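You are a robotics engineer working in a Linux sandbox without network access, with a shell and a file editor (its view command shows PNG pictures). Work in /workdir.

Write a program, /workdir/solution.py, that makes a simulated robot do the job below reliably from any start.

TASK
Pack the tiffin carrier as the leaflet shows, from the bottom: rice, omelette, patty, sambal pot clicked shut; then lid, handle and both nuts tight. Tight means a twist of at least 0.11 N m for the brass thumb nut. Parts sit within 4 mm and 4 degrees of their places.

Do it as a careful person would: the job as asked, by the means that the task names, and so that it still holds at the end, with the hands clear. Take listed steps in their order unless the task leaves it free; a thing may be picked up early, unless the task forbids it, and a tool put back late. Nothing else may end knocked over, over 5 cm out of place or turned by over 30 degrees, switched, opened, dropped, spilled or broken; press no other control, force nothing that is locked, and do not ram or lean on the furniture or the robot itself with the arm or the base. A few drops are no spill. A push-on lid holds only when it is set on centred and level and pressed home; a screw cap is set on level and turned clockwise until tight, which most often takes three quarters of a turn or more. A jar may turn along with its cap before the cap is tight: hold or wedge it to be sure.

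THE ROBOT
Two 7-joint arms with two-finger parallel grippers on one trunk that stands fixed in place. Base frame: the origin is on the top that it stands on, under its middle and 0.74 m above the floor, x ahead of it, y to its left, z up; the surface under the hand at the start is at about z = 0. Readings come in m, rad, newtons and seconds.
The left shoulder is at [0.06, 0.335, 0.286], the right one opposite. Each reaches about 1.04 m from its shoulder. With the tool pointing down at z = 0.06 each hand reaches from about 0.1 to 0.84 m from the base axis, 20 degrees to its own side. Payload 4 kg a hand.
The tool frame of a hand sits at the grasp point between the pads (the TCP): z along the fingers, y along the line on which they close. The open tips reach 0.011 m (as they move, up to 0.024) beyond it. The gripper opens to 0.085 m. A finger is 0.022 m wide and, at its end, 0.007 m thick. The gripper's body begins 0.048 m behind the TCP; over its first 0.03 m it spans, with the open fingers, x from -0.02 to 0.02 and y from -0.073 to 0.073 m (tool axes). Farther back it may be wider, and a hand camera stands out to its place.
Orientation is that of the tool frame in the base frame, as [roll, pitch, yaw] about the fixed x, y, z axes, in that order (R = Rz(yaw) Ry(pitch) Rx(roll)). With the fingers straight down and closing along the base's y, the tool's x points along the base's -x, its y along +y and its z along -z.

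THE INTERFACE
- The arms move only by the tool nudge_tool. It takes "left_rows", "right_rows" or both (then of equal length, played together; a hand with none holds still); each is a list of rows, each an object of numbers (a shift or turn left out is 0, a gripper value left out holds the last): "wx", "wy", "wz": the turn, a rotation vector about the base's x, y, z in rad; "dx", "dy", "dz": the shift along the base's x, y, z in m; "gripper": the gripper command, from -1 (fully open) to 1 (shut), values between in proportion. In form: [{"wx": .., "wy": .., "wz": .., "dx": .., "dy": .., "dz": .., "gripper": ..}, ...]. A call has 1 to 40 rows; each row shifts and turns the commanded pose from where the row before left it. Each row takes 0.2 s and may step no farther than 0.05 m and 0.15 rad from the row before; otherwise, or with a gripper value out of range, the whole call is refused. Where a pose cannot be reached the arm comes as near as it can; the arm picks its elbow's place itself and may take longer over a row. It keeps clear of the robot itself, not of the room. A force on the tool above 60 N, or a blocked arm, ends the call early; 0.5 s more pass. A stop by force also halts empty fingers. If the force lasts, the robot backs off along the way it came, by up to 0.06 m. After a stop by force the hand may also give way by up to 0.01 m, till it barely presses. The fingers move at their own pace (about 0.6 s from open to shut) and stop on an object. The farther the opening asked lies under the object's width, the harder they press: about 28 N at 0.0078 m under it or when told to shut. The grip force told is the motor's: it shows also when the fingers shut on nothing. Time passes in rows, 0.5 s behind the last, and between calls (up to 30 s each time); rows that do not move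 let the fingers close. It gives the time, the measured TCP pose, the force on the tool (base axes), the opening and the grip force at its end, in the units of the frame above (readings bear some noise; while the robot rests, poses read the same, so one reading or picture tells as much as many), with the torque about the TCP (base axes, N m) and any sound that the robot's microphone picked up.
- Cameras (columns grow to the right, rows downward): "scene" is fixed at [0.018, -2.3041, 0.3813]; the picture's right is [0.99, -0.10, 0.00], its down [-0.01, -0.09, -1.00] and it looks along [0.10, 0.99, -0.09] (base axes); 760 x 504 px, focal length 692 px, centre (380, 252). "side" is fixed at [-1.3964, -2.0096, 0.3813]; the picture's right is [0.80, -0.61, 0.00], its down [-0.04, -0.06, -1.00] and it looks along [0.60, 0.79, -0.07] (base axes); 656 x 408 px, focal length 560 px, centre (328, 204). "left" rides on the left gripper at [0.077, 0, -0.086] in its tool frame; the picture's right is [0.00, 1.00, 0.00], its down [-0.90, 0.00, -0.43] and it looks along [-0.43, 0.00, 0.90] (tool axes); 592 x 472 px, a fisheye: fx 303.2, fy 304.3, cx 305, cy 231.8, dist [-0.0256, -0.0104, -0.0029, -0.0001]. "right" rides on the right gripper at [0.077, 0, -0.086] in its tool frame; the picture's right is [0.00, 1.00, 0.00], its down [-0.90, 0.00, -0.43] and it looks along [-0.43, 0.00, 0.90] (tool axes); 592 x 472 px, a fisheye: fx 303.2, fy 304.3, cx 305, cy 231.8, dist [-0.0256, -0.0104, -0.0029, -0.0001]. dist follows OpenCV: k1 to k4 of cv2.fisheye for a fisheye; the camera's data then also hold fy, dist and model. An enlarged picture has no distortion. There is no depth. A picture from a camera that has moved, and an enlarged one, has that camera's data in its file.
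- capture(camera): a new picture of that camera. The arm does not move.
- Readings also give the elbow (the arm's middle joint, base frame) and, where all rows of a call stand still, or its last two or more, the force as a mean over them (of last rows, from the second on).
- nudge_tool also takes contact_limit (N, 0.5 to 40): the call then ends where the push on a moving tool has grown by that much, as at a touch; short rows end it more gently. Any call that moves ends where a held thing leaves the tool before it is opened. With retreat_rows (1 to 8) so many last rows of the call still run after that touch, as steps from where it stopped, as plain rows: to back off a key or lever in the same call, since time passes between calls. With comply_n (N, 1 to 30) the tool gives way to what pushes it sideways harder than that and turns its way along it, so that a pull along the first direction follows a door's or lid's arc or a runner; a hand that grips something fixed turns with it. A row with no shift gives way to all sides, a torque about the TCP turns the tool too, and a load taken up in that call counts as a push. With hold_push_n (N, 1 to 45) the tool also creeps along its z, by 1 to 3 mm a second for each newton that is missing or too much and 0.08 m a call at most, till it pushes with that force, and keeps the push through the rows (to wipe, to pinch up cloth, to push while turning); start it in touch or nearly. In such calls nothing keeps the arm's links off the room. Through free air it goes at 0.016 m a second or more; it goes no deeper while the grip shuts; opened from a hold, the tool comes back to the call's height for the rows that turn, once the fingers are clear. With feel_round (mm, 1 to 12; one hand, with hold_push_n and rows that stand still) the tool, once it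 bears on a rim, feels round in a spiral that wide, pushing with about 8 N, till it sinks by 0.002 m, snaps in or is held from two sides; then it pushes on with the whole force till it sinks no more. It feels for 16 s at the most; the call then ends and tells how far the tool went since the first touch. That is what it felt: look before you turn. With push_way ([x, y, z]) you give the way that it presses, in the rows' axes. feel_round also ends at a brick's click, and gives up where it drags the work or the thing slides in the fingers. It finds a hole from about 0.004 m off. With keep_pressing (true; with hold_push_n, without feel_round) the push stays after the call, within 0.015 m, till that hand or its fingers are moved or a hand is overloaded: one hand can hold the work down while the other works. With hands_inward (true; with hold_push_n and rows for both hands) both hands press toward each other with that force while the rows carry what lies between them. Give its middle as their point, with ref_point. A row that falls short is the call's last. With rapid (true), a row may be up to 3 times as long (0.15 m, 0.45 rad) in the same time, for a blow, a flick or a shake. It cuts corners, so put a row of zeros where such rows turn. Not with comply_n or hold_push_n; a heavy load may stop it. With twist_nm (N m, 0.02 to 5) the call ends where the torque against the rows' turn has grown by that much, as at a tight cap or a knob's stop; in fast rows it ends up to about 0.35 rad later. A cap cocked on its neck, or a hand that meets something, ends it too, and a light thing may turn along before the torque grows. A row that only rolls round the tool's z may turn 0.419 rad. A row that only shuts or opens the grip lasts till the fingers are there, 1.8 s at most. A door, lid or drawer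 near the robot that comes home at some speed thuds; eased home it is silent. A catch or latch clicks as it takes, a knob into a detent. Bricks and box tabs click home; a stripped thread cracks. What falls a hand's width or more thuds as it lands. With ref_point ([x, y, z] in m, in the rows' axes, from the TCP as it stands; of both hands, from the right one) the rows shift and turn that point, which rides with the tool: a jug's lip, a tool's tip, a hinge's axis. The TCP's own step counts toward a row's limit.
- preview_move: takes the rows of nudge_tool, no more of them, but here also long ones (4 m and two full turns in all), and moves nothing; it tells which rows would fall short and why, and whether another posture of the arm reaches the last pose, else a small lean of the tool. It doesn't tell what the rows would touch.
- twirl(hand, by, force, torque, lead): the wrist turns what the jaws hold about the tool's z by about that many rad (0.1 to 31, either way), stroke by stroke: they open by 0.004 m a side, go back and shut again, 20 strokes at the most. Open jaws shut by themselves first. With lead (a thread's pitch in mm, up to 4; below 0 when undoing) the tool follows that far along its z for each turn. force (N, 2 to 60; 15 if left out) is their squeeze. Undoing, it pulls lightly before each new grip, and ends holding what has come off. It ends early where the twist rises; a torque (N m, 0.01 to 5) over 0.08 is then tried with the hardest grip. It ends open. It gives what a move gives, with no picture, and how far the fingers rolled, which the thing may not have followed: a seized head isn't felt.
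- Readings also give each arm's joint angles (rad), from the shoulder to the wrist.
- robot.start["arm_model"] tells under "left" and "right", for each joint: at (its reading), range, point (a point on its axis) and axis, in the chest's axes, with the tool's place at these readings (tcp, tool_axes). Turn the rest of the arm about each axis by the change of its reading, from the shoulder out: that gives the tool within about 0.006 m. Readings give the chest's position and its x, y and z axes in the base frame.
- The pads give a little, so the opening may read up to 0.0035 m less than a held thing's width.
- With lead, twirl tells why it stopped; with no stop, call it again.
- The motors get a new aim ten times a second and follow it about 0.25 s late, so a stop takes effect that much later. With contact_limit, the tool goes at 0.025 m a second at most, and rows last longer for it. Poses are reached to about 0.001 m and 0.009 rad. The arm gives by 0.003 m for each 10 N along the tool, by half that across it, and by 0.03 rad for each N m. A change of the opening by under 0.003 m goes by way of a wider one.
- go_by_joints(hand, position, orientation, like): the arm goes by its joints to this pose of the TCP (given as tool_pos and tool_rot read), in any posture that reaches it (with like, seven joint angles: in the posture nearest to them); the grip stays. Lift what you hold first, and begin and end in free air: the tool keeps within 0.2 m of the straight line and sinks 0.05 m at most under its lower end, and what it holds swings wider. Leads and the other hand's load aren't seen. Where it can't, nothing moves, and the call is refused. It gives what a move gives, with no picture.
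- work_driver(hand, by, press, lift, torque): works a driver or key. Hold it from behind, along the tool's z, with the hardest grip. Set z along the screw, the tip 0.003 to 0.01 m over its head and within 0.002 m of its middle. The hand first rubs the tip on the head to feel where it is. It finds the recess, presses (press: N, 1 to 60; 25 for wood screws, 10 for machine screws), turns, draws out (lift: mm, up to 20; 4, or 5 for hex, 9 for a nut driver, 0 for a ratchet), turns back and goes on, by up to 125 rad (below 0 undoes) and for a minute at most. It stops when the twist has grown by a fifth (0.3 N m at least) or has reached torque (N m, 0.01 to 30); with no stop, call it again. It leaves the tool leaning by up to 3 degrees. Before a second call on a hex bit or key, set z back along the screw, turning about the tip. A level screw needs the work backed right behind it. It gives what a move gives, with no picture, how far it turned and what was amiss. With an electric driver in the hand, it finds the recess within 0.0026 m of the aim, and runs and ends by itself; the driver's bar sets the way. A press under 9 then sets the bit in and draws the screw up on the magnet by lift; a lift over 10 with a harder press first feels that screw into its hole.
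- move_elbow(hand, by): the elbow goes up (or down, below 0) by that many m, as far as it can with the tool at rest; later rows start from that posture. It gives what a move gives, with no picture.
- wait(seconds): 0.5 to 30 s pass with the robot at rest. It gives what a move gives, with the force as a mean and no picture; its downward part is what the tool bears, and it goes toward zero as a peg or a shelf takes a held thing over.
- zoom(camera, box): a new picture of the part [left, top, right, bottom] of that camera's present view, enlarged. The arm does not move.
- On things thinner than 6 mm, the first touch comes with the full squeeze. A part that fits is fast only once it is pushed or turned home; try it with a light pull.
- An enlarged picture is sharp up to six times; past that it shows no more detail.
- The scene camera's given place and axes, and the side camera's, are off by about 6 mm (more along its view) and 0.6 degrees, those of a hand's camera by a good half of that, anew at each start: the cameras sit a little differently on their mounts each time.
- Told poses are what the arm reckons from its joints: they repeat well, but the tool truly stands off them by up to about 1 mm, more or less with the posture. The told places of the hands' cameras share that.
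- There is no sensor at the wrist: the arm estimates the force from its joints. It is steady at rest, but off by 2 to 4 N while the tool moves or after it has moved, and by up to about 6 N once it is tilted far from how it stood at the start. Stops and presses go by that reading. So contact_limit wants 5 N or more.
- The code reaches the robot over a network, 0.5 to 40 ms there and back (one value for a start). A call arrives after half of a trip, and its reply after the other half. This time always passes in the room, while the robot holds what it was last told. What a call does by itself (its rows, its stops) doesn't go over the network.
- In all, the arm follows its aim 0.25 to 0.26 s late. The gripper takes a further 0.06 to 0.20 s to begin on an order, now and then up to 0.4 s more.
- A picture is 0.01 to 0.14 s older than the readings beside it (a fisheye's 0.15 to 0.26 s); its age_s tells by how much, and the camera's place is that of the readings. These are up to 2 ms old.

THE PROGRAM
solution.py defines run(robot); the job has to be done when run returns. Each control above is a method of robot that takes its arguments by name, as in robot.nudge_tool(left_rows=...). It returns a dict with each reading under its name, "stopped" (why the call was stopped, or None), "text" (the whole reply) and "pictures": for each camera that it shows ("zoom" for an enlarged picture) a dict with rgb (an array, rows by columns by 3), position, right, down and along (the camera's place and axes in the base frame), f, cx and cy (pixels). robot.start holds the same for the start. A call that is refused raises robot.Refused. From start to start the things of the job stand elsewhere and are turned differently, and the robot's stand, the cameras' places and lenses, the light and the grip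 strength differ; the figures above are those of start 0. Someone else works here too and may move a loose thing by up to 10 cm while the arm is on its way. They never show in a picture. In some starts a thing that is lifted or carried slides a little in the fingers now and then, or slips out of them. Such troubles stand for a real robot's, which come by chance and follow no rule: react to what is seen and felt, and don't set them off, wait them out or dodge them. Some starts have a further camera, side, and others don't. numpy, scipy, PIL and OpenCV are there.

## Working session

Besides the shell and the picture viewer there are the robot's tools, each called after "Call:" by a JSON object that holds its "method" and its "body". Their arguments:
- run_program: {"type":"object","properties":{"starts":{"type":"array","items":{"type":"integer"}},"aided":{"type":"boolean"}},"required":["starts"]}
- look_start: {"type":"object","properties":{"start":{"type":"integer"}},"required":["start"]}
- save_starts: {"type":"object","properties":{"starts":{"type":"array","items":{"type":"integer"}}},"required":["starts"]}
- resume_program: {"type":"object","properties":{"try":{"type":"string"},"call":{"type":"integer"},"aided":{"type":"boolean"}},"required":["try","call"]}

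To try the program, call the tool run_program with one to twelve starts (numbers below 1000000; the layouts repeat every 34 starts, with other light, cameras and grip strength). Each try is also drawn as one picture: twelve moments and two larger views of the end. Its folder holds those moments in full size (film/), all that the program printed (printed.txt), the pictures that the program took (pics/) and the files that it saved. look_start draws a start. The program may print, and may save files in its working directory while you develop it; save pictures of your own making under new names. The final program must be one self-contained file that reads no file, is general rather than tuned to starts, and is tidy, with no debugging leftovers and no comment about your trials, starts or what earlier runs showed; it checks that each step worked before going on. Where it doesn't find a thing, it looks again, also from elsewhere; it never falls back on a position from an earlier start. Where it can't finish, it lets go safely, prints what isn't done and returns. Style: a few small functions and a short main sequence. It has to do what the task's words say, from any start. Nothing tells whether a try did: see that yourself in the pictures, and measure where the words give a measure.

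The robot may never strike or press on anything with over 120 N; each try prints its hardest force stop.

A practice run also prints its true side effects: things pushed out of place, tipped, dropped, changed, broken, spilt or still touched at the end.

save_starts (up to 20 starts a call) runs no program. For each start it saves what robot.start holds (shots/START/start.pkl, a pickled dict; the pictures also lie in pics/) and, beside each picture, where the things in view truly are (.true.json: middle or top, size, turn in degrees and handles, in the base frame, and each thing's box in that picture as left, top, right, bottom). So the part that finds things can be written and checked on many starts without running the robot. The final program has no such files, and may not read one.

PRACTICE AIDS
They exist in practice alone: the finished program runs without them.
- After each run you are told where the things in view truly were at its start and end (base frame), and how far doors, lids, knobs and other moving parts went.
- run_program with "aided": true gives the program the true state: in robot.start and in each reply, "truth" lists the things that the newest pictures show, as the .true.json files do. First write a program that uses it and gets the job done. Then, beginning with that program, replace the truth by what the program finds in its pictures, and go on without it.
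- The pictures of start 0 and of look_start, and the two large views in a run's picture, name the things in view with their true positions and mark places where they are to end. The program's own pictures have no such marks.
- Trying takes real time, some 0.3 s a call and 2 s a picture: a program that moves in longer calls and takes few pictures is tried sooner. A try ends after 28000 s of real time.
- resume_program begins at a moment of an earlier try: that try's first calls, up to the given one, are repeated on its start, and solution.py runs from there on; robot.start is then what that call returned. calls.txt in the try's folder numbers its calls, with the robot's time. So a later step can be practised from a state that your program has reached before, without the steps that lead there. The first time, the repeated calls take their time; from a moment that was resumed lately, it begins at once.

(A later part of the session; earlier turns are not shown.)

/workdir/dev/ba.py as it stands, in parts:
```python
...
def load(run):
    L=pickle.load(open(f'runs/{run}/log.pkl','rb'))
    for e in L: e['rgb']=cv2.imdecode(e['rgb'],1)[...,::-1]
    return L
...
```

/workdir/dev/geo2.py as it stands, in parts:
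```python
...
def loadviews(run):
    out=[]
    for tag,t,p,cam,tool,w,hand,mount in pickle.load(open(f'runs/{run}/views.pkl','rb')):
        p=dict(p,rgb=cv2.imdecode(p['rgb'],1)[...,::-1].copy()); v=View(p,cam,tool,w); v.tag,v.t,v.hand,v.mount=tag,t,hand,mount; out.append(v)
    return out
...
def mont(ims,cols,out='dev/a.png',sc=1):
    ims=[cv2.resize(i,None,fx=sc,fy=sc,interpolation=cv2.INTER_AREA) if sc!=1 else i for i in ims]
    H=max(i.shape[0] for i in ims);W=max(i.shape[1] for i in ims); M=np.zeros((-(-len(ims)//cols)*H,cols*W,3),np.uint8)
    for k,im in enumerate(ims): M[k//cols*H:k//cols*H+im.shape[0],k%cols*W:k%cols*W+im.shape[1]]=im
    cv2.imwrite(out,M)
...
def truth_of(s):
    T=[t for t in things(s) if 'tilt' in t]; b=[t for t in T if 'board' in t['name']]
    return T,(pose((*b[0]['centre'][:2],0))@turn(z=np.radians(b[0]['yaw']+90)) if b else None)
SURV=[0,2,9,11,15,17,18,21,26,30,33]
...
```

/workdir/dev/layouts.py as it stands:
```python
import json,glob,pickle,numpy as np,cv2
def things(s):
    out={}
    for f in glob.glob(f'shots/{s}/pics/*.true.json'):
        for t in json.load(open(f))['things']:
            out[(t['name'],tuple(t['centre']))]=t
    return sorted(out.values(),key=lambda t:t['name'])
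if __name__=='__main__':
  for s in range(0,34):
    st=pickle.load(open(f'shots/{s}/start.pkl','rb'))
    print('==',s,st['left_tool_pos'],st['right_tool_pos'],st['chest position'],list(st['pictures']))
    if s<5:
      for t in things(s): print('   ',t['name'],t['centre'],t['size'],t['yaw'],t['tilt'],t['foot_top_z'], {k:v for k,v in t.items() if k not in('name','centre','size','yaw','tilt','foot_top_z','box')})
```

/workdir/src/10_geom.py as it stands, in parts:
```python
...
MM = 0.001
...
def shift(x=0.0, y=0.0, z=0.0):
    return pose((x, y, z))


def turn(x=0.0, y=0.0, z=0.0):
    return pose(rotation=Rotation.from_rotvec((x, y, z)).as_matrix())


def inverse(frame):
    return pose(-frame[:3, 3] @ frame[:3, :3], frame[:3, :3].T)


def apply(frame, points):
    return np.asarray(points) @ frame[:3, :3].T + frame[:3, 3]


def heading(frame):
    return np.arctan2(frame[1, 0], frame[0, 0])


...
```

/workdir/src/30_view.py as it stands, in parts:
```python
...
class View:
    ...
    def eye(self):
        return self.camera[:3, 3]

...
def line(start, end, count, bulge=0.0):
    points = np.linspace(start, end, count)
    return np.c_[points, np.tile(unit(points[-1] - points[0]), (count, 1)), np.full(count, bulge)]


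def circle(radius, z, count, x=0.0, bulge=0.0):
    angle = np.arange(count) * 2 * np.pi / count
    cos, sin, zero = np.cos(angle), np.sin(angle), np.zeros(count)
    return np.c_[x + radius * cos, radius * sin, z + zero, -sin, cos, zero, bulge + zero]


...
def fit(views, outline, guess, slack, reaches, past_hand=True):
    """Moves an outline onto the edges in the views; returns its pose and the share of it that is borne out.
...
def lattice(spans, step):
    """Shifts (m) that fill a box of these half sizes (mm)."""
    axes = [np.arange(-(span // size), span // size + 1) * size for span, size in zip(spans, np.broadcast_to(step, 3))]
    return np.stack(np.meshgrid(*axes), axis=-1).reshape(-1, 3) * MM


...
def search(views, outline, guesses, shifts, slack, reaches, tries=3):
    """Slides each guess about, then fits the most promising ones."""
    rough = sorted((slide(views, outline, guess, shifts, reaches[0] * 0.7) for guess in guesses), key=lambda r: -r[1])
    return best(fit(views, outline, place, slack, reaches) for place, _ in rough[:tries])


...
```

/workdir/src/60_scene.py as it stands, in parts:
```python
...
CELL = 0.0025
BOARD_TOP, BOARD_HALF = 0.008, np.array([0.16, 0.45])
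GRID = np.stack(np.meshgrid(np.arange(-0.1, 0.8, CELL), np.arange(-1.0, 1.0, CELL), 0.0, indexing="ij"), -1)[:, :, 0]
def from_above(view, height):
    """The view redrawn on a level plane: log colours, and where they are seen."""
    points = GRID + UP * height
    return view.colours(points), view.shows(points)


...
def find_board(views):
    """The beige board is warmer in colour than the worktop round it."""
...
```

View /workdir/dev/a.png

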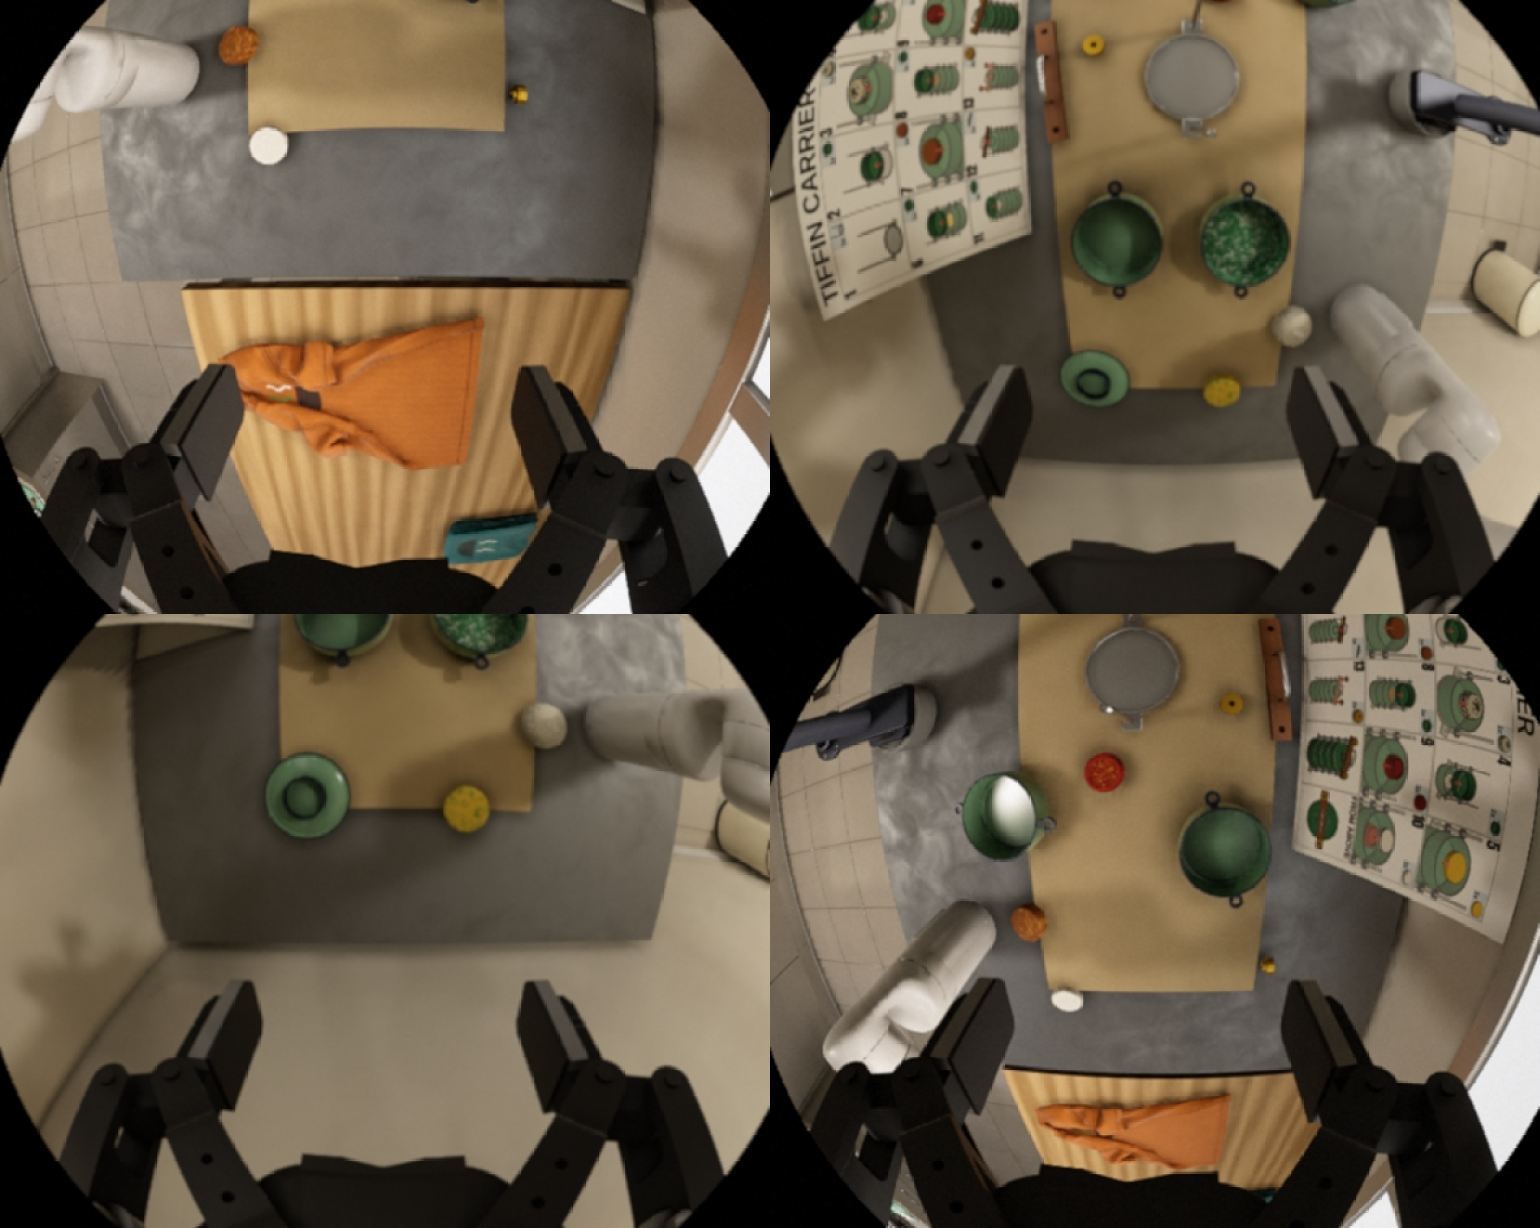

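View /workdir/dev/b.png

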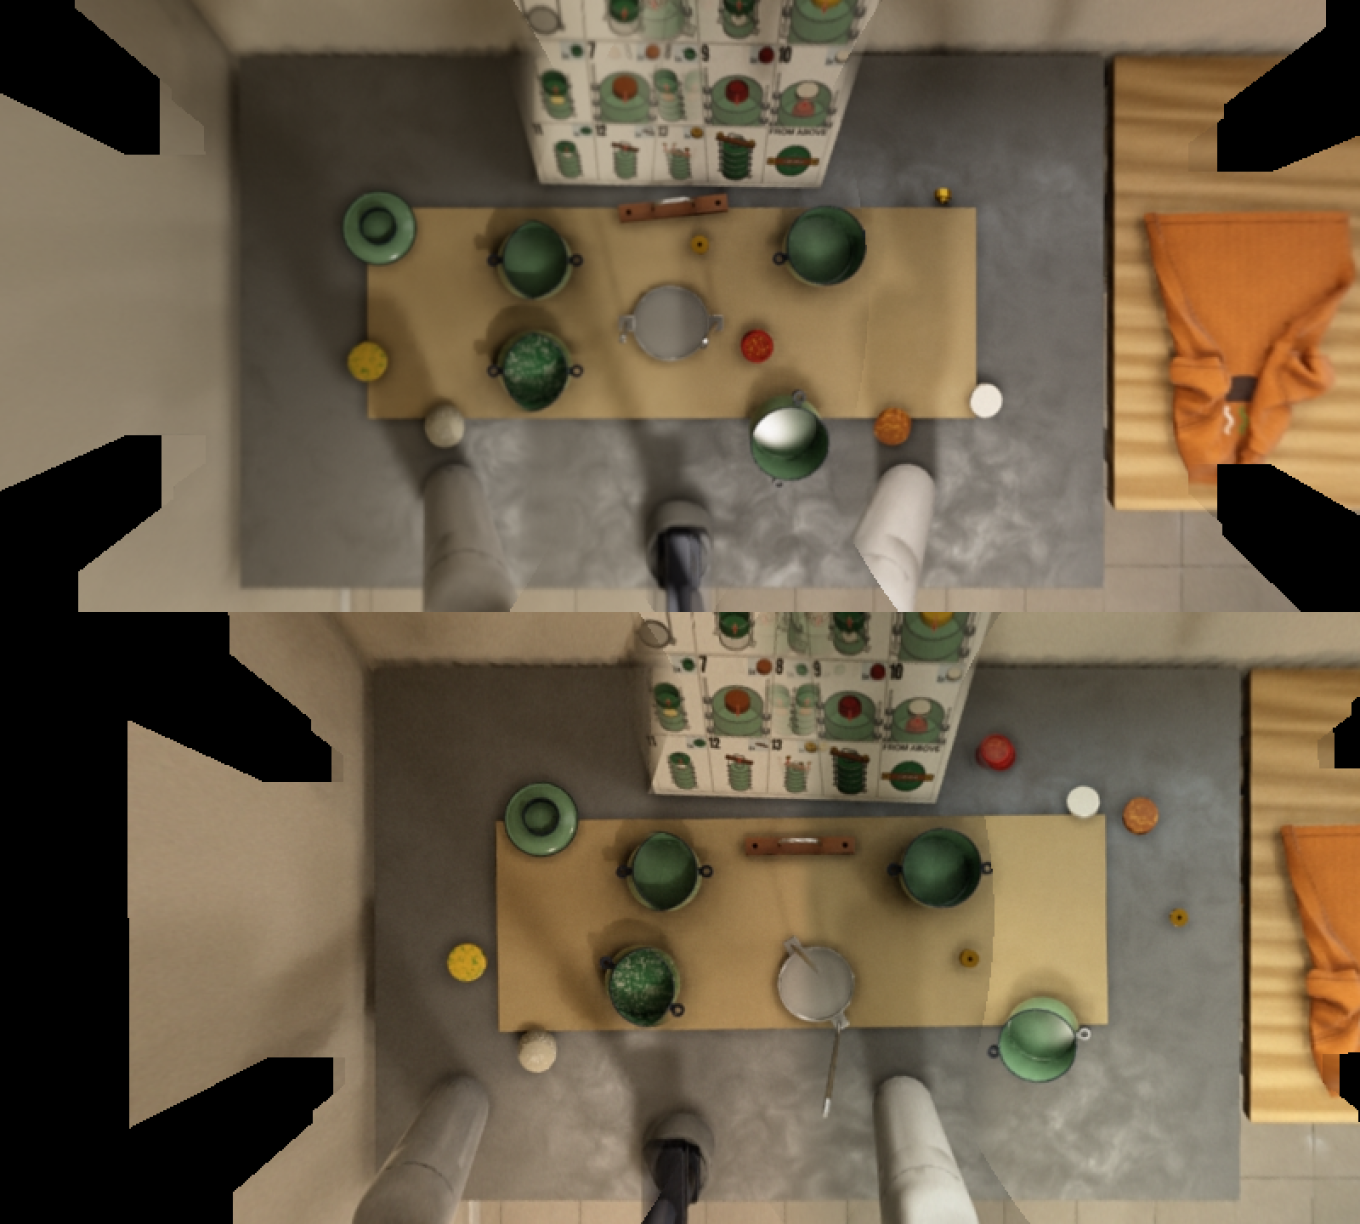

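```bash
cd /workdir; python - <<'E'
exec(open('dev/geo2.py').read())
for s in (0,9):
    T,B=truth_of(s)
    for t in T: print(t)
    break
print([t for t in things(0) if 'tilt' not in t])
import collections
R=collections.defaultdict(list)
for s in range(34):
    T,B=truth_of(s)
    if B is None: print('noboard',s); continue
    for t in T:
        R[t['name']].append(np.r_[apply(inverse(B),t['centre'])[:2],t['centre'][:2],t['tilt']])
for k,v in R.items():
    v=np.array(v); print(k,len(v),v.min(0),v.max(0))
E
```

```text
{'name': 'beige prep board', 'centre': [0.338, 0.212, 0.004], 'size': [0.9, 0.32, 0.008], 'yaw': -90.0, 'tilt': 0, 'foot_top_z': [0.0, 0.008], 'box': [-19, -13, 488, 226]}
{'name': 'brass thumb nut', 'centre': [0.328, 0.071, 0.016], 'size': [0.026, 0.025, 0.016], 'yaw': 11.0, 'tilt': 0, 'foot_top_z': [0.008, 0.024], 'box': [32, 113, 50, 136]}
{'name': 'brass thumb nut', 'centre': [0.17, -0.222, 0.011], 'size': [0.026, 0.025, 0.016], 'yaw': 154.0, 'tilt': 50, 'foot_top_z': [-0.006, 0.029]}
{'name': 'carrying handle', 'centre': [0.453, 0.212, 0.032], 'size': [0.16, 0.024, 0.049], 'yaw': -90.0, 'tilt': 0, 'foot_top_z': [0.008, 0.057], 'box': [71, 180, 162, 207]}
{'name': 'enamel lid', 'centre': [0.164, 0.613, 0.018], 'size': [0.111, 0.111, 0.023], 'yaw': 166.0, 'tilt': 8, 'foot_top_z': [-0.002, 0.038], 'box': [361, -64, 470, 20]}
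{'name': 'enamel tin', 'centre': [0.218, 0.391, 0.031], 'size': [0.15, 0.11, 0.046], 'yaw': -130.0, 'tilt': 0, 'foot_top_z': [0.008, 0.054], 'box': [143, -55, 281, 55]}
{'name': 'enamel tin', 'centre': [0.413, 0.412, 0.031], 'size': [0.15, 0.11, 0.046], 'yaw': -90.0, 'tilt': 0, 'foot_top_z': [0.008, 0.054], 'box': [174, 108, 309, 213]}
{'name': 'enamel tin', 'centre': [0.197, 0.021, 0.031], 'size': [0.15, 0.11, 0.046], 'yaw': -157.0, 'tilt': 0, 'foot_top_z': [0.008, 0.054], 'box': [-3, 0, 72, 112]}
{'name': 'enamel tin', 'centre': [0.436, 0.052, 0.031], 'size': [0.15, 0.11, 0.046], 'yaw': 176.0, 'tilt': 0, 'foot_top_z': [0.008, 0.054], 'box': [12, 137, 72, 239]}
{'name': 'potato patty', 'centre': [0.498, -0.247, 0.016], 'size': [0.052, 0.052, 0.021], 'yaw': 80.0, 'tilt': 16, 'foot_top_z': [-0.002, 0.035], 'box': [-16, 212, -4, 237]}
{'name': 'rice mound', 'centre': [0.576, 0.492, 0.016], 'size': [0.058, 0.058, 0.031], 'yaw': -128.0, 'tilt': 0, 'foot_top_z': [0.0, 0.031], 'box': [289, 252, 332, 295]}
{'name': 'sambal pot', 'centre': [0.379, -0.159, 0.02], 'size': [0.048, 0.048, 0.024], 'yaw': 79.0, 'tilt': 0, 'foot_top_z': [0.008, 0.032], 'box': [-17, 156, 1, 187]}
{'name': 'sambal pot lid', 'centre': [0.467, -0.159, 0.014], 'size': [0.048, 0.048, 0.011], 'yaw': -34.0, 'tilt': 0, 'foot_top_z': [0.008, 0.019], 'box': [-6, 197, 7, 223]}
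{'name': 'spring onion omelette', 'centre': [0.309, 0.601, 0.017], 'size': [0.056, 0.056, 0.017], 'yaw': 137.0, 'tilt': 0, 'foot_top_z': [0.008, 0.025], 'box': [381, 47, 436, 100]}
{'name': 'tiffin frame', 'centre': [0.269, 0.201, 0.119], 'size': [0.154, 0.112, 0.222], 'yaw': -12.0, 'tilt': 0, 'foot_top_z': [0.008, 0.23], 'box': [-14, -59, 179, 160]}
{'name': 'tiffin leaflet', 'centre': [0.635, 0.206, 0.133], 'size': [0.42, 0.193, 0.265], 'yaw': -90.0, 'tilt': 0, 'foot_top_z': [0.0, 0.265], 'box': [-18, 239, 275, 484]}
[]
noboard 16
beige prep board 33 [-0.    0.    0.29 -0.19  0.  ] [0.   0.   0.34 0.21 0.  ]
brass thumb nut 66 [-0.32 -0.56  0.02 -0.74  0.  ] [ 0.28 -0.04  0.62  0.07 90.  ]
carrying handle 33 [-0.18 -0.14  0.16 -0.19  0.  ] [ 0.16  0.07  0.49  0.24 21.  ]
enamel lid 33 [-0.17  0.33  0.16  0.2   0.  ] [0.28 0.46 0.61 0.67 9.  ]
enamel tin 132 [-0.2  -0.36  0.13 -0.53  0.  ] [0.2  0.28 0.53 0.49 9.  ]
potato patty 33 [-0.31 -0.55  0.01 -0.72  0.  ] [ 0.26  0.01  0.59  0.22 20.  ]
rice mound 33 [-0.3  -0.01  0.04  0.11  0.  ] [ 0.24  0.5   0.58  0.6  14.  ]
sambal pot 33 [-0.22 -0.52  0.12 -0.63  0.  ] [ 0.25 -0.06  0.6   0.14 18.  ]
sambal pot lid 33 [-0.23 -0.54  0.11 -0.72  0.  ] [ 0.25 -0.15  0.57  0.02 20.  ]
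spring onion omelette 33 [-0.22  0.26  0.07  0.22  0.  ] [ 0.24  0.53  0.58  0.67 19.  ]
tiffin frame 33 [-0.12 -0.05  0.16 -0.2   0.  ] [0.04 0.05 0.37 0.24 0.  ]
tiffin leaflet 33 [ 0.28 -0.07  0.58 -0.18  0.  ] [0.3  0.05 0.64 0.26 0.  ]
```

```bash
cd /workdir; cat > /tmp/det.py <<'E'
exec(open('dev/geo2.py').read())
import time
def leaflet_outline(eye):
    return np.vstack([line((-96.5,-210,2),(-96.5,210,2),40)]+[line((-96.5,y,2),(55,y,264),20) for y in(-210,210)])
def find_leaflet(views,board):
    return search(views,leaflet_outline,[board@shift(0.29)@turn(z=a) for a in(-.04,0,.04)],lattice((20,120,0),5),(10,10,0,0,0,3),(6,5,4,3))
def cylinder(r,h,n=16):
    return np.vstack([circle(r,z,n)[:,:3] for z in np.linspace(0,h,int(h/20)+2)])*MM
def fixtures(leaflet):
    face=np.linspace([-96.5,0,0],[56,0,265],20)[:,None]+np.linspace([0,-210,0],[0,210,0],30)
    back=np.linspace([96.5,0,0],[56,0,265],20)[:,None]+np.linspace([0,-210,0],[0,210,0],30)
    return [apply(leaflet,np.vstack([face,back]).reshape(-1,3)*MM)]+[cylinder(50,330)+(x,y,0) for x,y in((.06,.335),(.06,-.335),(0,0))]
LEVEL=.02
def chart(views,board,blocks):
    local=abs(apply(inverse(board),GRID)[...,:2])
    on_board=np.all(local<BOARD_HALF,axis=-1); 
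    worktop=np.all(local<(.38,.625),axis=-1)
    total=0;weights=0
    for view in views:
        colours,seen=from_above(view,LEVEL)
        mask=(seen&worktop).astype(np.uint8)
        for points in blocks:
            flat=view.eye+(points-view.eye)*(view.eye[2]-LEVEL)/np.maximum(view.eye[2]-points[:,2:],.03)
            cv2.fillConvexPoly(mask,cv2.convexHull(((flat-GRID[0,0])[:,1::-1]/CELL).astype(np.int32)),0)
        seen=mask>0
        colours=colours-np.median(colours[seen&~on_board],axis=0)
        beige=np.median(colours[seen&on_board],axis=0)
        colours=(colours-beige[1])/(beige[0]-beige[2])
        w=np.minimum(cv2.distanceTransform(mask,cv2.DIST_L2,3)/10,1)**2*(view.eye[2]/np.linalg.norm(GRID-view.eye,axis=-1))**20
        total=total+colours*w[...,None]; weights=weights+w
    c=total/(weights[...,None]+1e-30)
    return np.stack([c[...,1],c[...,0]-c[...,1],c[...,1]-c[...,2]],-1).astype(np.float32),weights>0
if __name__=='__main__':
  C={}
  for s in SURV:
    V=loadviews(f'008_start{s}'); T,B0=truth_of(s); t0=time.time()
    B,_=find_board([v for v in V if v.tag=='start']); V=[v for v in V if v.tag=='survey']
    B,sb=fit(V,board_outline,B,(10,10,0,0,0,2),(6,4,3,2))
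    Lf,sl=find_leaflet(V,B); t=[t for t in T if 'leaflet' in t['name']][0]
    print(s,'board',(B-B0)[:2,3]*1e3,round(np.degrees(heading(B)-heading(B0)),1),round(sb,2),'leaflet',(Lf[:2,3]-t['centre'][:2])*1e3,round(np.degrees(heading(Lf))-t['yaw']-90,1),round(sl,2),end=' ')
    F,seen=chart(V,B,fixtures(Lf)); C[s]=F,seen,B,Lf; print(round(time.time()-t0,1))
  pickle.dump(C,open('/tmp/charts.pkl','wb'))
  mont([((np.stack([F[...,0]-F[...,2],F[...,0],F[...,0]+F[...,1]],-1)*.3+4.9).clip(0,5.5)[::-1,::-1].__rpow__(np.e)*seen[::-1,::-1,None]).astype(np.uint8) for F,seen,_,_ in list(C.values())[:8]],2)
E
python /tmp/det.py
```

```text
0 board [-0.66  1.18] 0.1 0.39 leaflet [0.69 1.02] 0.3 0.84 2.8
2 board [-0.56  1.31] -0.1 0.43 leaflet [0.85 0.64] -0.4 0.9 2.5
9 board [1.14 1.11] 0.0 0.36 leaflet [-0.05  1.42] 0.1 0.8 2.3
11 board [-0.86 -1.02] -0.1 0.45 leaflet [-0.14  0.57] -0.6 0.66 2.3
15 board [-1.45  1.49] -0.0 0.43 leaflet [ 0.34 -0.51] -0.0 0.96 2.2
17 board [-1.63 -1.16] -0.4 0.43 leaflet [0.4  1.66] 0.1 0.81 2.2
18 board [1.2  0.35] -0.0 0.44 leaflet [-0.14  0.78] -0.2 0.84 2.2
21 board [-1.05 -0.01] 0.1 0.35 leaflet [ 1.   -0.62] -0.4 0.68 2.3
26 board [-0.45  1.25] 0.1 0.36 leaflet [0.8  0.57] 0.4 0.9 2.3
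30 board [2.09 0.01] 0.0 0.56 leaflet [1.17 2.99] -0.1 0.75 2.2
33 board [ 0.4  -1.65] 0.1 0.4 leaflet [ 1.19 -0.44] 0.8 0.8 2.2
```

View /workdir/dev/a.png

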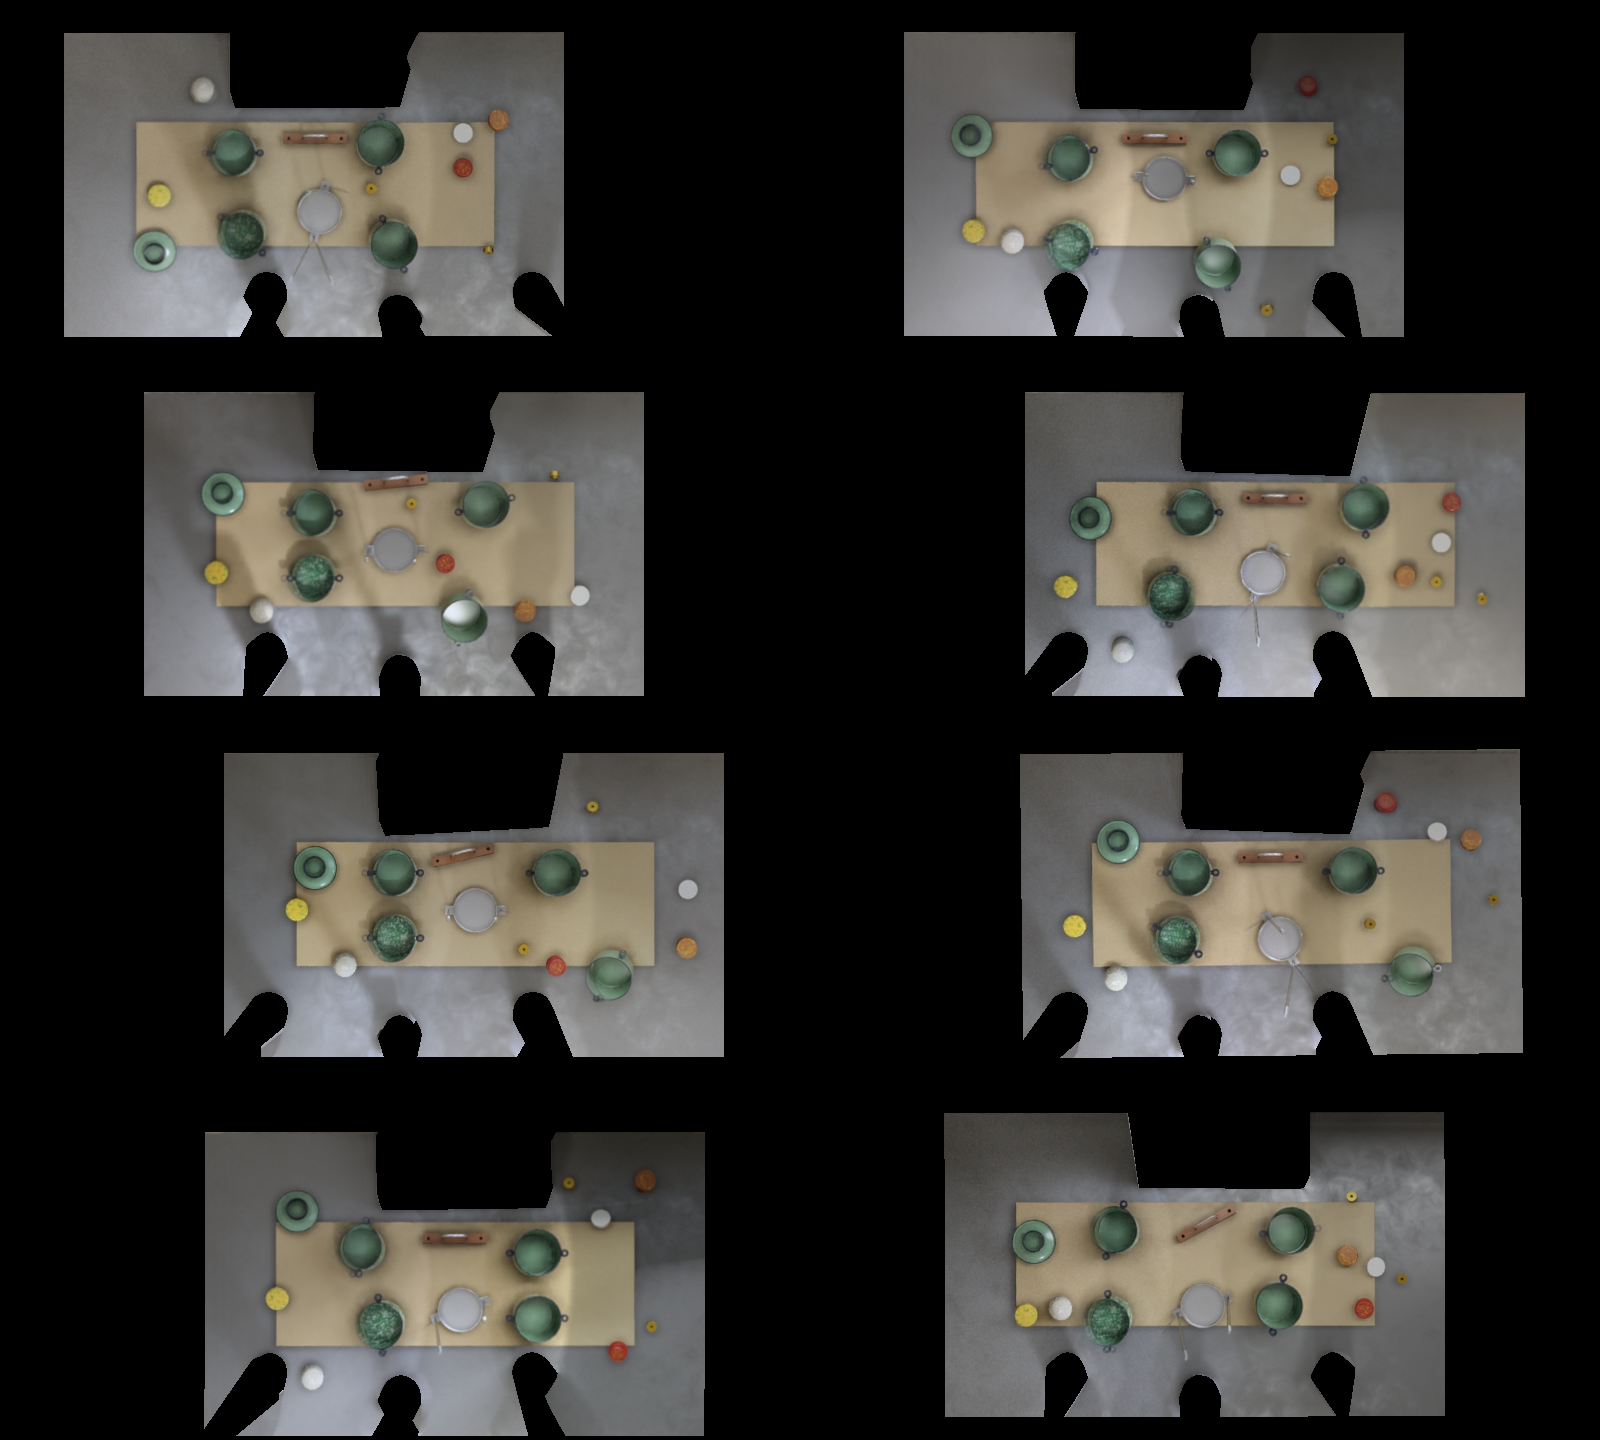

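```bash
cd /workdir; cat > /tmp/det2.py <<'E'
exec(open('dev/geo2.py').read())
import time,collections
from scipy.ndimage import maximum_filter
C=pickle.load(open('/tmp/charts.pkl','rb'))
def hue(F,centre,width,strength):
    ang=np.degrees(np.arctan2(F[...,2],F[...,1])); sat=np.hypot(F[...,1],F[...,2])
    return np.exp(-0.5*((ang-centre)/width)**2)*np.clip(sat/strength*2-1,0,1)
LK={'green':lambda F:hue(F,147,35,.8),'yellow':lambda F:hue(F,82,12,1.9),'patty':lambda F:hue(F,54,10,1.6),'handle':lambda F:hue(F,38,12,1.2),'pot':lambda F:hue(F,18,14,1.7),
 'white':lambda F:F[...,0]-.6*np.hypot(F[...,1],F[...,2]),'grey':lambda F:np.clip(1.2-1.5*np.hypot(F[...,1],F[...,2]),0,1)}
K={'enamel tin':('green',55),'enamel lid':('green',55),'spring onion omelette':('yellow',28),'brass thumb nut':('yellow',13),'potato patty':('patty',26),'sambal pot':('pot',24),'rice mound':('white',28),'sambal pot lid':('white',24),'tiffin frame':('grey',55),'carrying handle':('handle',12)}
def blobs(m,seen,radius,length=0,angle=0):
    x,y=np.mgrid[-42:43,-42:43]*CELL/MM
    u,v=x*np.cos(angle)+y*np.sin(angle),y*np.cos(angle)-x*np.sin(angle)
    u=u-np.clip(u,-length,length); r=np.hypot(u,v)-radius; n=2 if length else 6
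    sector=(np.arctan2(v,u)%(2*np.pi))//(2*np.pi/n)
    def mean(k):
        k=k.astype(np.float32); cover=cv2.filter2D(seen.astype(np.float32),-1,k/k.sum())
        return np.where(cover>.3,cv2.filter2D(m*seen,-1,k/k.sum())/(cover+1e-9),np.nan)
    inner=mean(r<-2); outer=np.array([mean((r>4)&(r<12)&(sector==s)) for s in range(n)])
    return np.nan_to_num(inner-.5*np.nanmax(outer,0)-.5*np.nanmean(outer,0))*seen
import warnings; warnings.simplefilter('ignore')
for name,(cl,R) in K.items():
    tr=[];fa=[];er=[];t0=time.time()
    for s,(F,seen,B,Lf) in C.items():
        T,_=truth_of(s); m=LK[cl](F).astype(np.float32)
        r=blobs(m,seen,R) if cl!='handle' else np.max([blobs(m,seen,R,68,a) for a in np.arange(18)*np.pi/18],0)
        pk=np.argwhere((r==maximum_filter(r,15))&(r>.02)); P=GRID[pk[:,0],pk[:,1]]; v=r[pk[:,0],pk[:,1]]; used=np.zeros(len(P),bool); 
        for t in T:
            d=np.linalg.norm(P[:,:2]-t['centre'][:2],axis=1)
            if t['name']==name:
                i=np.argmax(v*(d<.025)); tr.append(v[i]*(d[i]<.025)); er.append(d[i]*1e3); used|=d<t['size'][0]/2+.01
            elif t['name'] in K and K[t['name']][0]==cl: used|=d<t['size'][0]/2+.01
        if (~used).any():
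            i=np.argmax(v*~used); near=min([t for t in T if t['name'] in K],key=lambda t:np.linalg.norm(P[i,:2]-t['centre'][:2])); fa.append((round(float(v[i]),2),s,near['name'] if np.linalg.norm(P[i,:2]-near['centre'][:2])<.07 else '-'))
    print(name,'true',np.sort(tr)[[0,1,2,len(tr)//2]],'err',np.sort(er)[-2:],'false',sorted(fa)[::-1][:5],round((time.time()-t0)/11,2))
E
python /tmp/det2.py
```

```text
enamel tin true [0.   0.   0.6  0.83] err [27.89 58.83] false [(0.07, 11, 'spring onion omelette'), (0.06, 33, 'spring onion omelette'), (0.06, 21, 'spring onion omelette'), (0.06, 17, 'spring onion omelette'), (0.06, 0, 'spring onion omelette')] 0.26
enamel lid true [0.58 0.77 0.81 0.83] err [6.04 8.51] false [(0.07, 11, 'spring onion omelette'), (0.06, 33, 'spring onion omelette'), (0.06, 21, 'spring onion omelette'), (0.06, 17, 'spring onion omelette'), (0.06, 0, 'spring onion omelette')] 0.26
spring onion omelette true [0.87 0.91 0.92 0.97] err [4.61 5.41] false [(0.21, 2, 'potato patty'), (0.2, 15, 'potato patty'), (0.13, 30, 'potato patty'), (0.1, 9, 'potato patty'), (0.08, 21, 'potato patty')] 0.22
brass thumb nut true [0.68 0.71 0.78 0.92] err [5.32 6.18] false [(0.22, 15, 'potato patty'), (0.17, 30, 'enamel tin'), (0.17, 2, 'potato patty'), (0.13, 18, 'enamel tin'), (0.12, 26, 'potato patty')] 0.19
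potato patty true [0.73 0.77 0.85 0.87] err [4.74 5.41] false [(0.19, 18, 'carrying handle'), (0.18, 30, 'carrying handle'), (0.17, 21, 'rice mound'), (0.17, 2, 'carrying handle'), (0.16, 26, 'carrying handle')] 0.21
sambal pot true [0.67 0.73 0.74 0.77] err [4.03 4.61] false [(0.15, 17, 'carrying handle'), (0.14, 11, 'carrying handle'), (0.13, 18, 'carrying handle'), (0.12, 33, 'carrying handle'), (0.12, 30, 'carrying handle')] 0.23
rice mound true [0.67 1.12 1.2  1.32] err [4.03 4.61] false [(1.87, 9, 'enamel tin'), (1.14, 2, 'enamel tin'), (1.04, 11, 'enamel tin'), (0.96, 30, 'enamel tin'), (0.91, 17, 'enamel tin')] 0.22
sambal pot lid true [1.02 1.4  1.51 1.68] err [4.12 5.32] false [(1.59, 9, 'enamel tin'), (1.21, 2, 'enamel tin'), (0.95, 30, '-'), (0.9, 17, 'enamel tin'), (0.82, 11, 'enamel tin')] 0.24
tiffin frame true [0.53 0.58 0.59 0.69] err [3.16 4.53] false [(0.34, 17, '-'), (0.31, 30, 'rice mound'), (0.24, 21, 'rice mound'), (0.23, 18, '-'), (0.22, 26, 'rice mound')] 0.23
carrying handle true [0.67 0.75 0.76 0.79] err [3.2  4.47] false [(0.45, 9, '-'), (0.21, 15, 'sambal pot'), (0.18, 30, 'sambal pot'), (0.17, 21, 'sambal pot'), (0.17, 18, 'sambal pot')] 1.42
```

```bash
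cd /workdir; cat dev/ex5.py; cut -c1-260 runs/007_start8/out.txt | head -70
```

```text
def main(robot):
    A={h:Arm(robot,h) for h in HANDS}; L,R=A['left'],A['right']
    first=tget(robot,'tiffin frame')['centre'][1]<0.03
    if first:
        R.calibrate(); a=R
        t=tget(robot,'enamel tin',3); P=footpose(t)
        def inhand(P,G):
            held=inverse(G)@P; v=a.look(); v=a.look(apply(a.tool@held,(0,0,.04)),.085)
            Q,s=fit([v],tin_outline,a.tool@held,(3,3,3,5,5,5),(4,3,2,1.5,1,.6,.4,.3)); print(' inhand',s,perr(inverse(a.tool@held)@Q),'world',perr(Q)); tshow(robot,'enamel tin',Q[:3,3]); return Q
        for depth,mode in((.016,'wall'),(.026,'wall'),(.02,'inside')):
            if mode=='wall': G=P@turn(z=-.2)@shift(0,-.053,depth+tip_reach(.003))@FINGERS_DOWN; w0,w1=.03,0
            else: G=P@turn(z=1.05+np.pi)@shift(0,0,.015+tip_reach(.08))@FINGERS_DOWN; w0,w1=.06,OPEN
            a.swing(high(G,.2)) ; a.set_grip(w0); a.move(G); a.settle(G); state(a,'down'); a.set_grip(w1); state(a,'grip')
            a.move(high(G,.15),.02); state(a,'lift'); inhand(P,G)
            a.move(shift(0,.1)@high(G,.2),.05); a.move(high(G,.15),.05); state(a,'shake'); Q=inhand(P,G)
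            a.move(shift(z=.01)@G); a.move(shift(z=-.005)@G,contact_limit=6); state(a,'set'); a.set_grip(w0); a.move(high(G,.15)); a.set_grip(OPEN)
            v=a.look(P[:3,3],.09); P,s=fit([v],tin_outline,P,(3,3,1,1,1,5),(4,3,2,1.5,1,.6,.4,.3)); print(' after',s,perr(P))
        R.move(high(R.tool))
        for a,n,dia,yaw in((R,'potato patty',.052,-.3),(L,'rice mound',.056,0.2)):
            t=tget(robot,n); P=footpose(t); G=D(*P[:2,3],P[2,3]+.005+tip_reach(dia),yaw+np.pi); 
            a.swing(high(G,.2)); a.set_grip(dia+.02); a.move(G); a.settle(G)
            for d in(-.002,0,.001,.0015,.002):
                a.set_grip(dia-d); state(a,f'{n} asked {(dia-d)*1e3:.1f}')
            a.move(high(G,.12),.02); state(a,'lift'); a.look(); tshow(robot,n,P[:3,3]); a.move(G,.02); a.set_grip(dia+.02); a.move(high(G)); a.look(); tshow(robot,n,P[:3,3])
    else:
        a=R; a.calibrate()
        pot=footpose(tget(robot,'sambal pot')); lid=footpose(tget(robot,'sambal pot lid'))
        G=D(*lid[:2,3],lid[2,3]+.002+tip_reach(.048),np.pi); a.swing(high(G,.15)); a.set_grip(.07); a.move(G); a.settle(G); a.set_grip(0); state(a,'lid'); held=inverse(G)@pose(lid[:3,3])
        a.move(high(G,.12)); a.look(); G=pose(pot[:3,3]+[0,0,.017])@inverse(held); a.move(high(G,.12)); a.move(shift(z=.012)@G); a.settle(shift(z=.012)@G); a.look()
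        a.move(shift(z=-.003)@G,contact_limit=6); state(a,'touch'); a.look(); tshow(robot,'sambal pot lid',G[:3,3])
        for f in(10,15,20,30):
            a.nudge(np.zeros(6),6,hold_push_n=f); state(a,f'press {f}'); a.look(); tshow(robot,'sambal pot lid',G[:3,3])
        a.set_grip(.07); a.move(high(G,.1)); a.look(); tshow(robot,'sambal pot lid',G[:3,3]); a.move(high(G))
        nut=footpose(tget(robot,'brass thumb nut',1)); G=D(*nut[:2,3],nut[2,3]+.004+tip_reach(.025),np.pi); a.swing(high(G,.2)); a.set_grip(.045); a.move(G); a.settle(G); a.set_grip(0); state(a,'nut')
        held=inverse(G)@pose(nut[:3,3]); a.move(high(G)); v=a.look(apply(a.tool@held,(0,0,.01)),.025)
        Q,s=fit([v],nut_outline,a.tool@held,(2,2,2,4,4,0),(2,1.5,1,.6,.4,.3)); print(' inhand',s,perr(inverse(a.tool@held)@Q)); held=inverse(a.tool)@Q
        F=footpose(tget(robot,'tiffin frame')); tip=apply(F,(-.066,0,.222)); G=pose(tip+[0,0,.03])@inverse(held); a.swing(high(G)); a.move(shift(.06)@G); a.act('wait',seconds=.5)
        v=a.look(tip,.02); F,s=fit([v],rods_outline,F,(2,2,.01,.01,.01,.01),(2,1.5,1,.6,.4,.3)); tip=apply(F,(-.066,0,.222)); print(' tip',tip*1e3,s)
        G=pose(tip+[0,0,.003])@inverse(held); a.move(G); a.settle(G); state(a,'over'); a.move(shift(z=-.012)@G,contact_limit=5); state(a,'touch'); a.look(); tshow(robot,'brass thumb nut',tip)
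        for i in range(2):
            a.act('twirl',hand='right',by=6.,force=20,torque=.15,lead=1.); state(a,'twirl'); print(a.readings['text'][-600:]); a.look(); tshow(robot,'brass thumb nut',tip)
run=wrap(main)
[5 18s] down right p [ 508.7 -227.5   48.6] w 29.6 g 0.0 F [0.2, -0.8, 1.7] T [0.09, 0.03, 0.25]  
[6 19s] grip right p [ 508.6 -227.6   48.6] w 3.6 g 26.1 F [0.3, 0.1, 0.7] T [-0.12, 0.1, 0.23]  
[7 21s] lift right p [ 508.5 -227.2  150.2] w 3.6 g 26.8 F [-0.4, 1.2, -2.8] T [-0.15, -0.15, -0.04]  
 inhand 0.48200588264300537 [ 0.61 -0.63 -0.48 -0.48 -0.74 -0.3 ] world [ 457.06 -216.98  109.19    0.09   -0.96   90.66]
   truth {'name': 'enamel tin', 'centre': [0.456, -0.217, 0.132], 'yaw': 91.0, 'tilt': 0, 'foot_top_z': [0.109, 0.156]}
[11 23s] shake right p [ 507.9 -228.   149.7] w 3.6 g 27.2 F [-0.4, 1.0, -0.6] T [-0.14, -0.02, -0.01]  
 inhand 0.5093130410426373 [ 0.42 -0.63 -0.6  -0.29 -0.46 -0.28] world [ 456.19 -217.8   108.96    0.69   -0.75   90.91]
   truth {'name': 'enamel tin', 'centre': [0.456, -0.218, 0.132], 'yaw': 91.0, 'tilt': 0, 'foot_top_z': [0.108, 0.156]}
[15 26s] set right p [ 508.9 -227.3   48.4] w 3.6 g 27.1 F [0.2, -0.4, 0.8] T [-0.07, 0.01, 0.03] stopped in row 1 (right hand): the force on the tool changed by as much as was asked; the commanded pose now lies on the row's line, as far along as the tool got 
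 after 0.7057969845340374 [ 456.69 -217.97    7.59   -0.03    0.28   90.63]
[22 34s] down right p [ 508.7 -227.4   58.3] w 29.6 g 0.0 F [0.3, 2.7, 1.8] T [-0.32, -0.05, 0.02]  
[23 36s] grip right p [ 508.6 -227.4   58.3] w 3.6 g 27.2 F [0.3, 2.7, 1.2] T [-0.29, -0.14, -0.05]  
[24 37s] lift right p [ 509.3 -227.7  149.7] w 3.6 g 27.2 F [0.5, -0.7, -1.7] T [0.18, 0.02, -0.11]  
 inhand 0.4963350376733357 [ 0.26  0.39 -1.28 -0.28 -0.41  0.74] world [ 456.82 -218.1    97.89   -0.37   -0.02   91.42]
   truth {'name': 'enamel tin', 'centre': [0.457, -0.218, 0.122], 'yaw': 91.0, 'tilt': 1, 'foot_top_z': [0.098, 0.146]}
[28 40s] shake right p [ 509.  -227.9  150.9] w 3.6 g 26.9 F [1.1, 0.7, -0.5] T [-0.08, 0.07, 0.03]  
 inhand 0.4715545201942555 [ 0.16 -0.01 -1.   -0.29 -0.34  0.57] world [ 456.83 -217.48   99.65    0.3    -0.48   91.01]
   truth {'name': 'enamel tin', 'centre': [0.457, -0.218, 0.123], 'yaw': 91.0, 'tilt': 0, 'foot_top_z': [0.1, 0.147]}
[32 42s] set right p [ 510.2 -227.    58.5] w 3.6 g 27.2 F [-1.2, 1.2, 1.4] T [-0.23, -0.31, 0.13] stopped in row 1 (right hand): the force on the tool changed by as much as was asked; the commanded pose now lies on the row's line, as far along as the tool got
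 after 0.7130419784834171 [ 457.05 -218.41    7.52   -0.01    0.28   90.9 ]
[39 63s] down right p [ 457.1 -218.9   35.2] w 60.4 g 0.0 F [1.2, 1.0, 1.8] T [-0.13, 0.12, 0.02]  
[40 69s] grip right p [ 457.  -218.9   35. ] w 77.2 g 0.0 F [0.4, 0.9, 1.9] T [-0.13, 0.02, 0.04]  
[41 71s] lift right p [ 457.  -217.8  150.8] w 77.6 g 0.1 F [0.8, -0.4, -1.4] T [0.0, 0.12, -0.15]  
 inhand 0.46947123510165223 [ 0.21 -0.08  0.26 -0.05 -0.02  0.1 ] world [ 456.9  -217.68  122.81    0.13    0.35   91.37]
   truth {'name': 'enamel tin', 'centre': [0.457, -0.217, 0.147], 'yaw': 91.0, 'tilt': 0, 'foot_top_z': [0.123, 0.17]}
[45 74s] shake right p [ 456.9 -219.   150.3] w 78.4 g 0.1 F [-0.8, 0.5, -0.9] T [-0.06, -0.04, 0.0]  
 inhand 0.49306289671046344 [ 0.24 -0.18  0.37 -0.11  0.04  0.13] world [ 457.08 -218.74  122.42   -0.11   -0.09   90.88]
   truth {'name': 'enamel tin', 'centre': [0.457, -0.218, 0.147], 'yaw': 91.0, 'tilt': 1, 'foot_top_z': [0.123, 0.17]}
[49 77s] set right p [ 457.  -217.8   34.8] w 79.6 g 0.1 F [-0.5, -0.1, 0.7] T [0.03, 0.06, 0.13] stopped in row 1 (right hand): the force on the tool changed by as much as was asked; the commanded pose now lies on the row's line, as far along as the tool got 
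 after 0.7761351429558156 [ 457.37 -217.17    7.43    0.      0.07   90.9 ]
[60 96s] potato patty asked 54.0 right p [ 358.6 -497.9   25.8] w 54.4 g 0.1 F [0.6, 0.7, 0.1] T [-0.06, 0.16, 0.08]  
[61 97s] potato patty asked 52.0 right p [ 358.6 -497.9   25.7] w 52.4 g 0.0 F [0.2, 0.4, 0.2] T [0.01, 0.08, 0.1]  
[62 99s] potato patty asked 51.0 right p [ 358.6 -497.9   25.7] w 51.2 g 0.1 F [0.3, 0.2, 0.7] T [0.03, 0.11, 0.11]  
[63 100s] potato patty asked 50.5 right p [ 358.6 -497.9   25.7] w 51.2 g 0.0 F [0.2, 0.4, 0.4] T [-0.01, 0.08, 0.12]  
[64 101s] potato patty asked 50.0 right p [ 358.6 -497.9   25.9] w 50.8 g 1.3 F [-0.2, 0.3, 0.4] T [-0.02, 0.03, 0.12] stopped in row 3 (right hand): the held thing left the tool; the commanded pose is now the measured one ['stopped in row 3 (right hand): the 
[65 103s] lift right p [ 358.7 -497.6  120.3] w 50.8 g 1.6 F [-1.7, 0.4, 0.5] T [0.11, -0.28, -0.09]  
   truth {'name': 'potato patty', 'centre': [0.36, -0.497, 0.105], 'yaw': -126.0, 'tilt': 0, 'foot_top_z': [0.094, 0.116]}
   truth {'name': 'potato patty', 'centre': [0.361, -0.498, 0.011], 'yaw': -126.0, 'tilt': 0, 'foot_top_z': [0.0, 0.021]}
[74 121s] rice mound asked 58.0 left p [373.7 388.1  33.1] w 58.4 g 0.0 F [1.0, -1.2, -0.3] T [0.03, 0.19, 0.02]  
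[75 122s] rice mound asked 56.0 left p [373.7 388.1  33. ] w 56.0 g 0.0 F [1.2, -0.9, -0.5] T [-0.03, 0.24, -0.03]  
[76 123s] rice mound asked 55.0 left p [373.7 388.1  33.1] w 56.0 g 0.0 F [1.2, -0.9, -0.4] T [-0.03, 0.23, -0.04]  
[77 124s] rice mound asked 54.5 left p [373.7 388.1  33.1] w 55.6 g 1.4 F [1.2, -0.9, 0.0] T [-0.03, 0.21, -0.06]  
[78 126s] rice mound asked 54.0 left p [373.8 388.2  33.2] w 55.2 g 2.2 F [1.5, -1.5, 0.0] T [0.16, 0.24, -0.06] stopped in row 3 (left hand): the held thing left the tool; the commanded pose is now the measured one ['stopped in row 3 (left hand): the held thi
[79 127s] lift left p [374.2 387.8 121.2] w 56.4 g 0.1 F [0.4, 0.5, 0.0] T [-0.33, 0.12, -0.05]  
   truth {'name': 'rice mound', 'centre': [0.374, 0.388, 0.024], 'yaw': -146.0, 'tilt': 0, 'foot_top_z': [0.008, 0.039]}
   truth {'name': 'rice mound', 'centre': [0.374, 0.388, 0.024], 'yaw': -146.0, 'tilt': 0, 'foot_top_z': [0.008, 0.039]}
```

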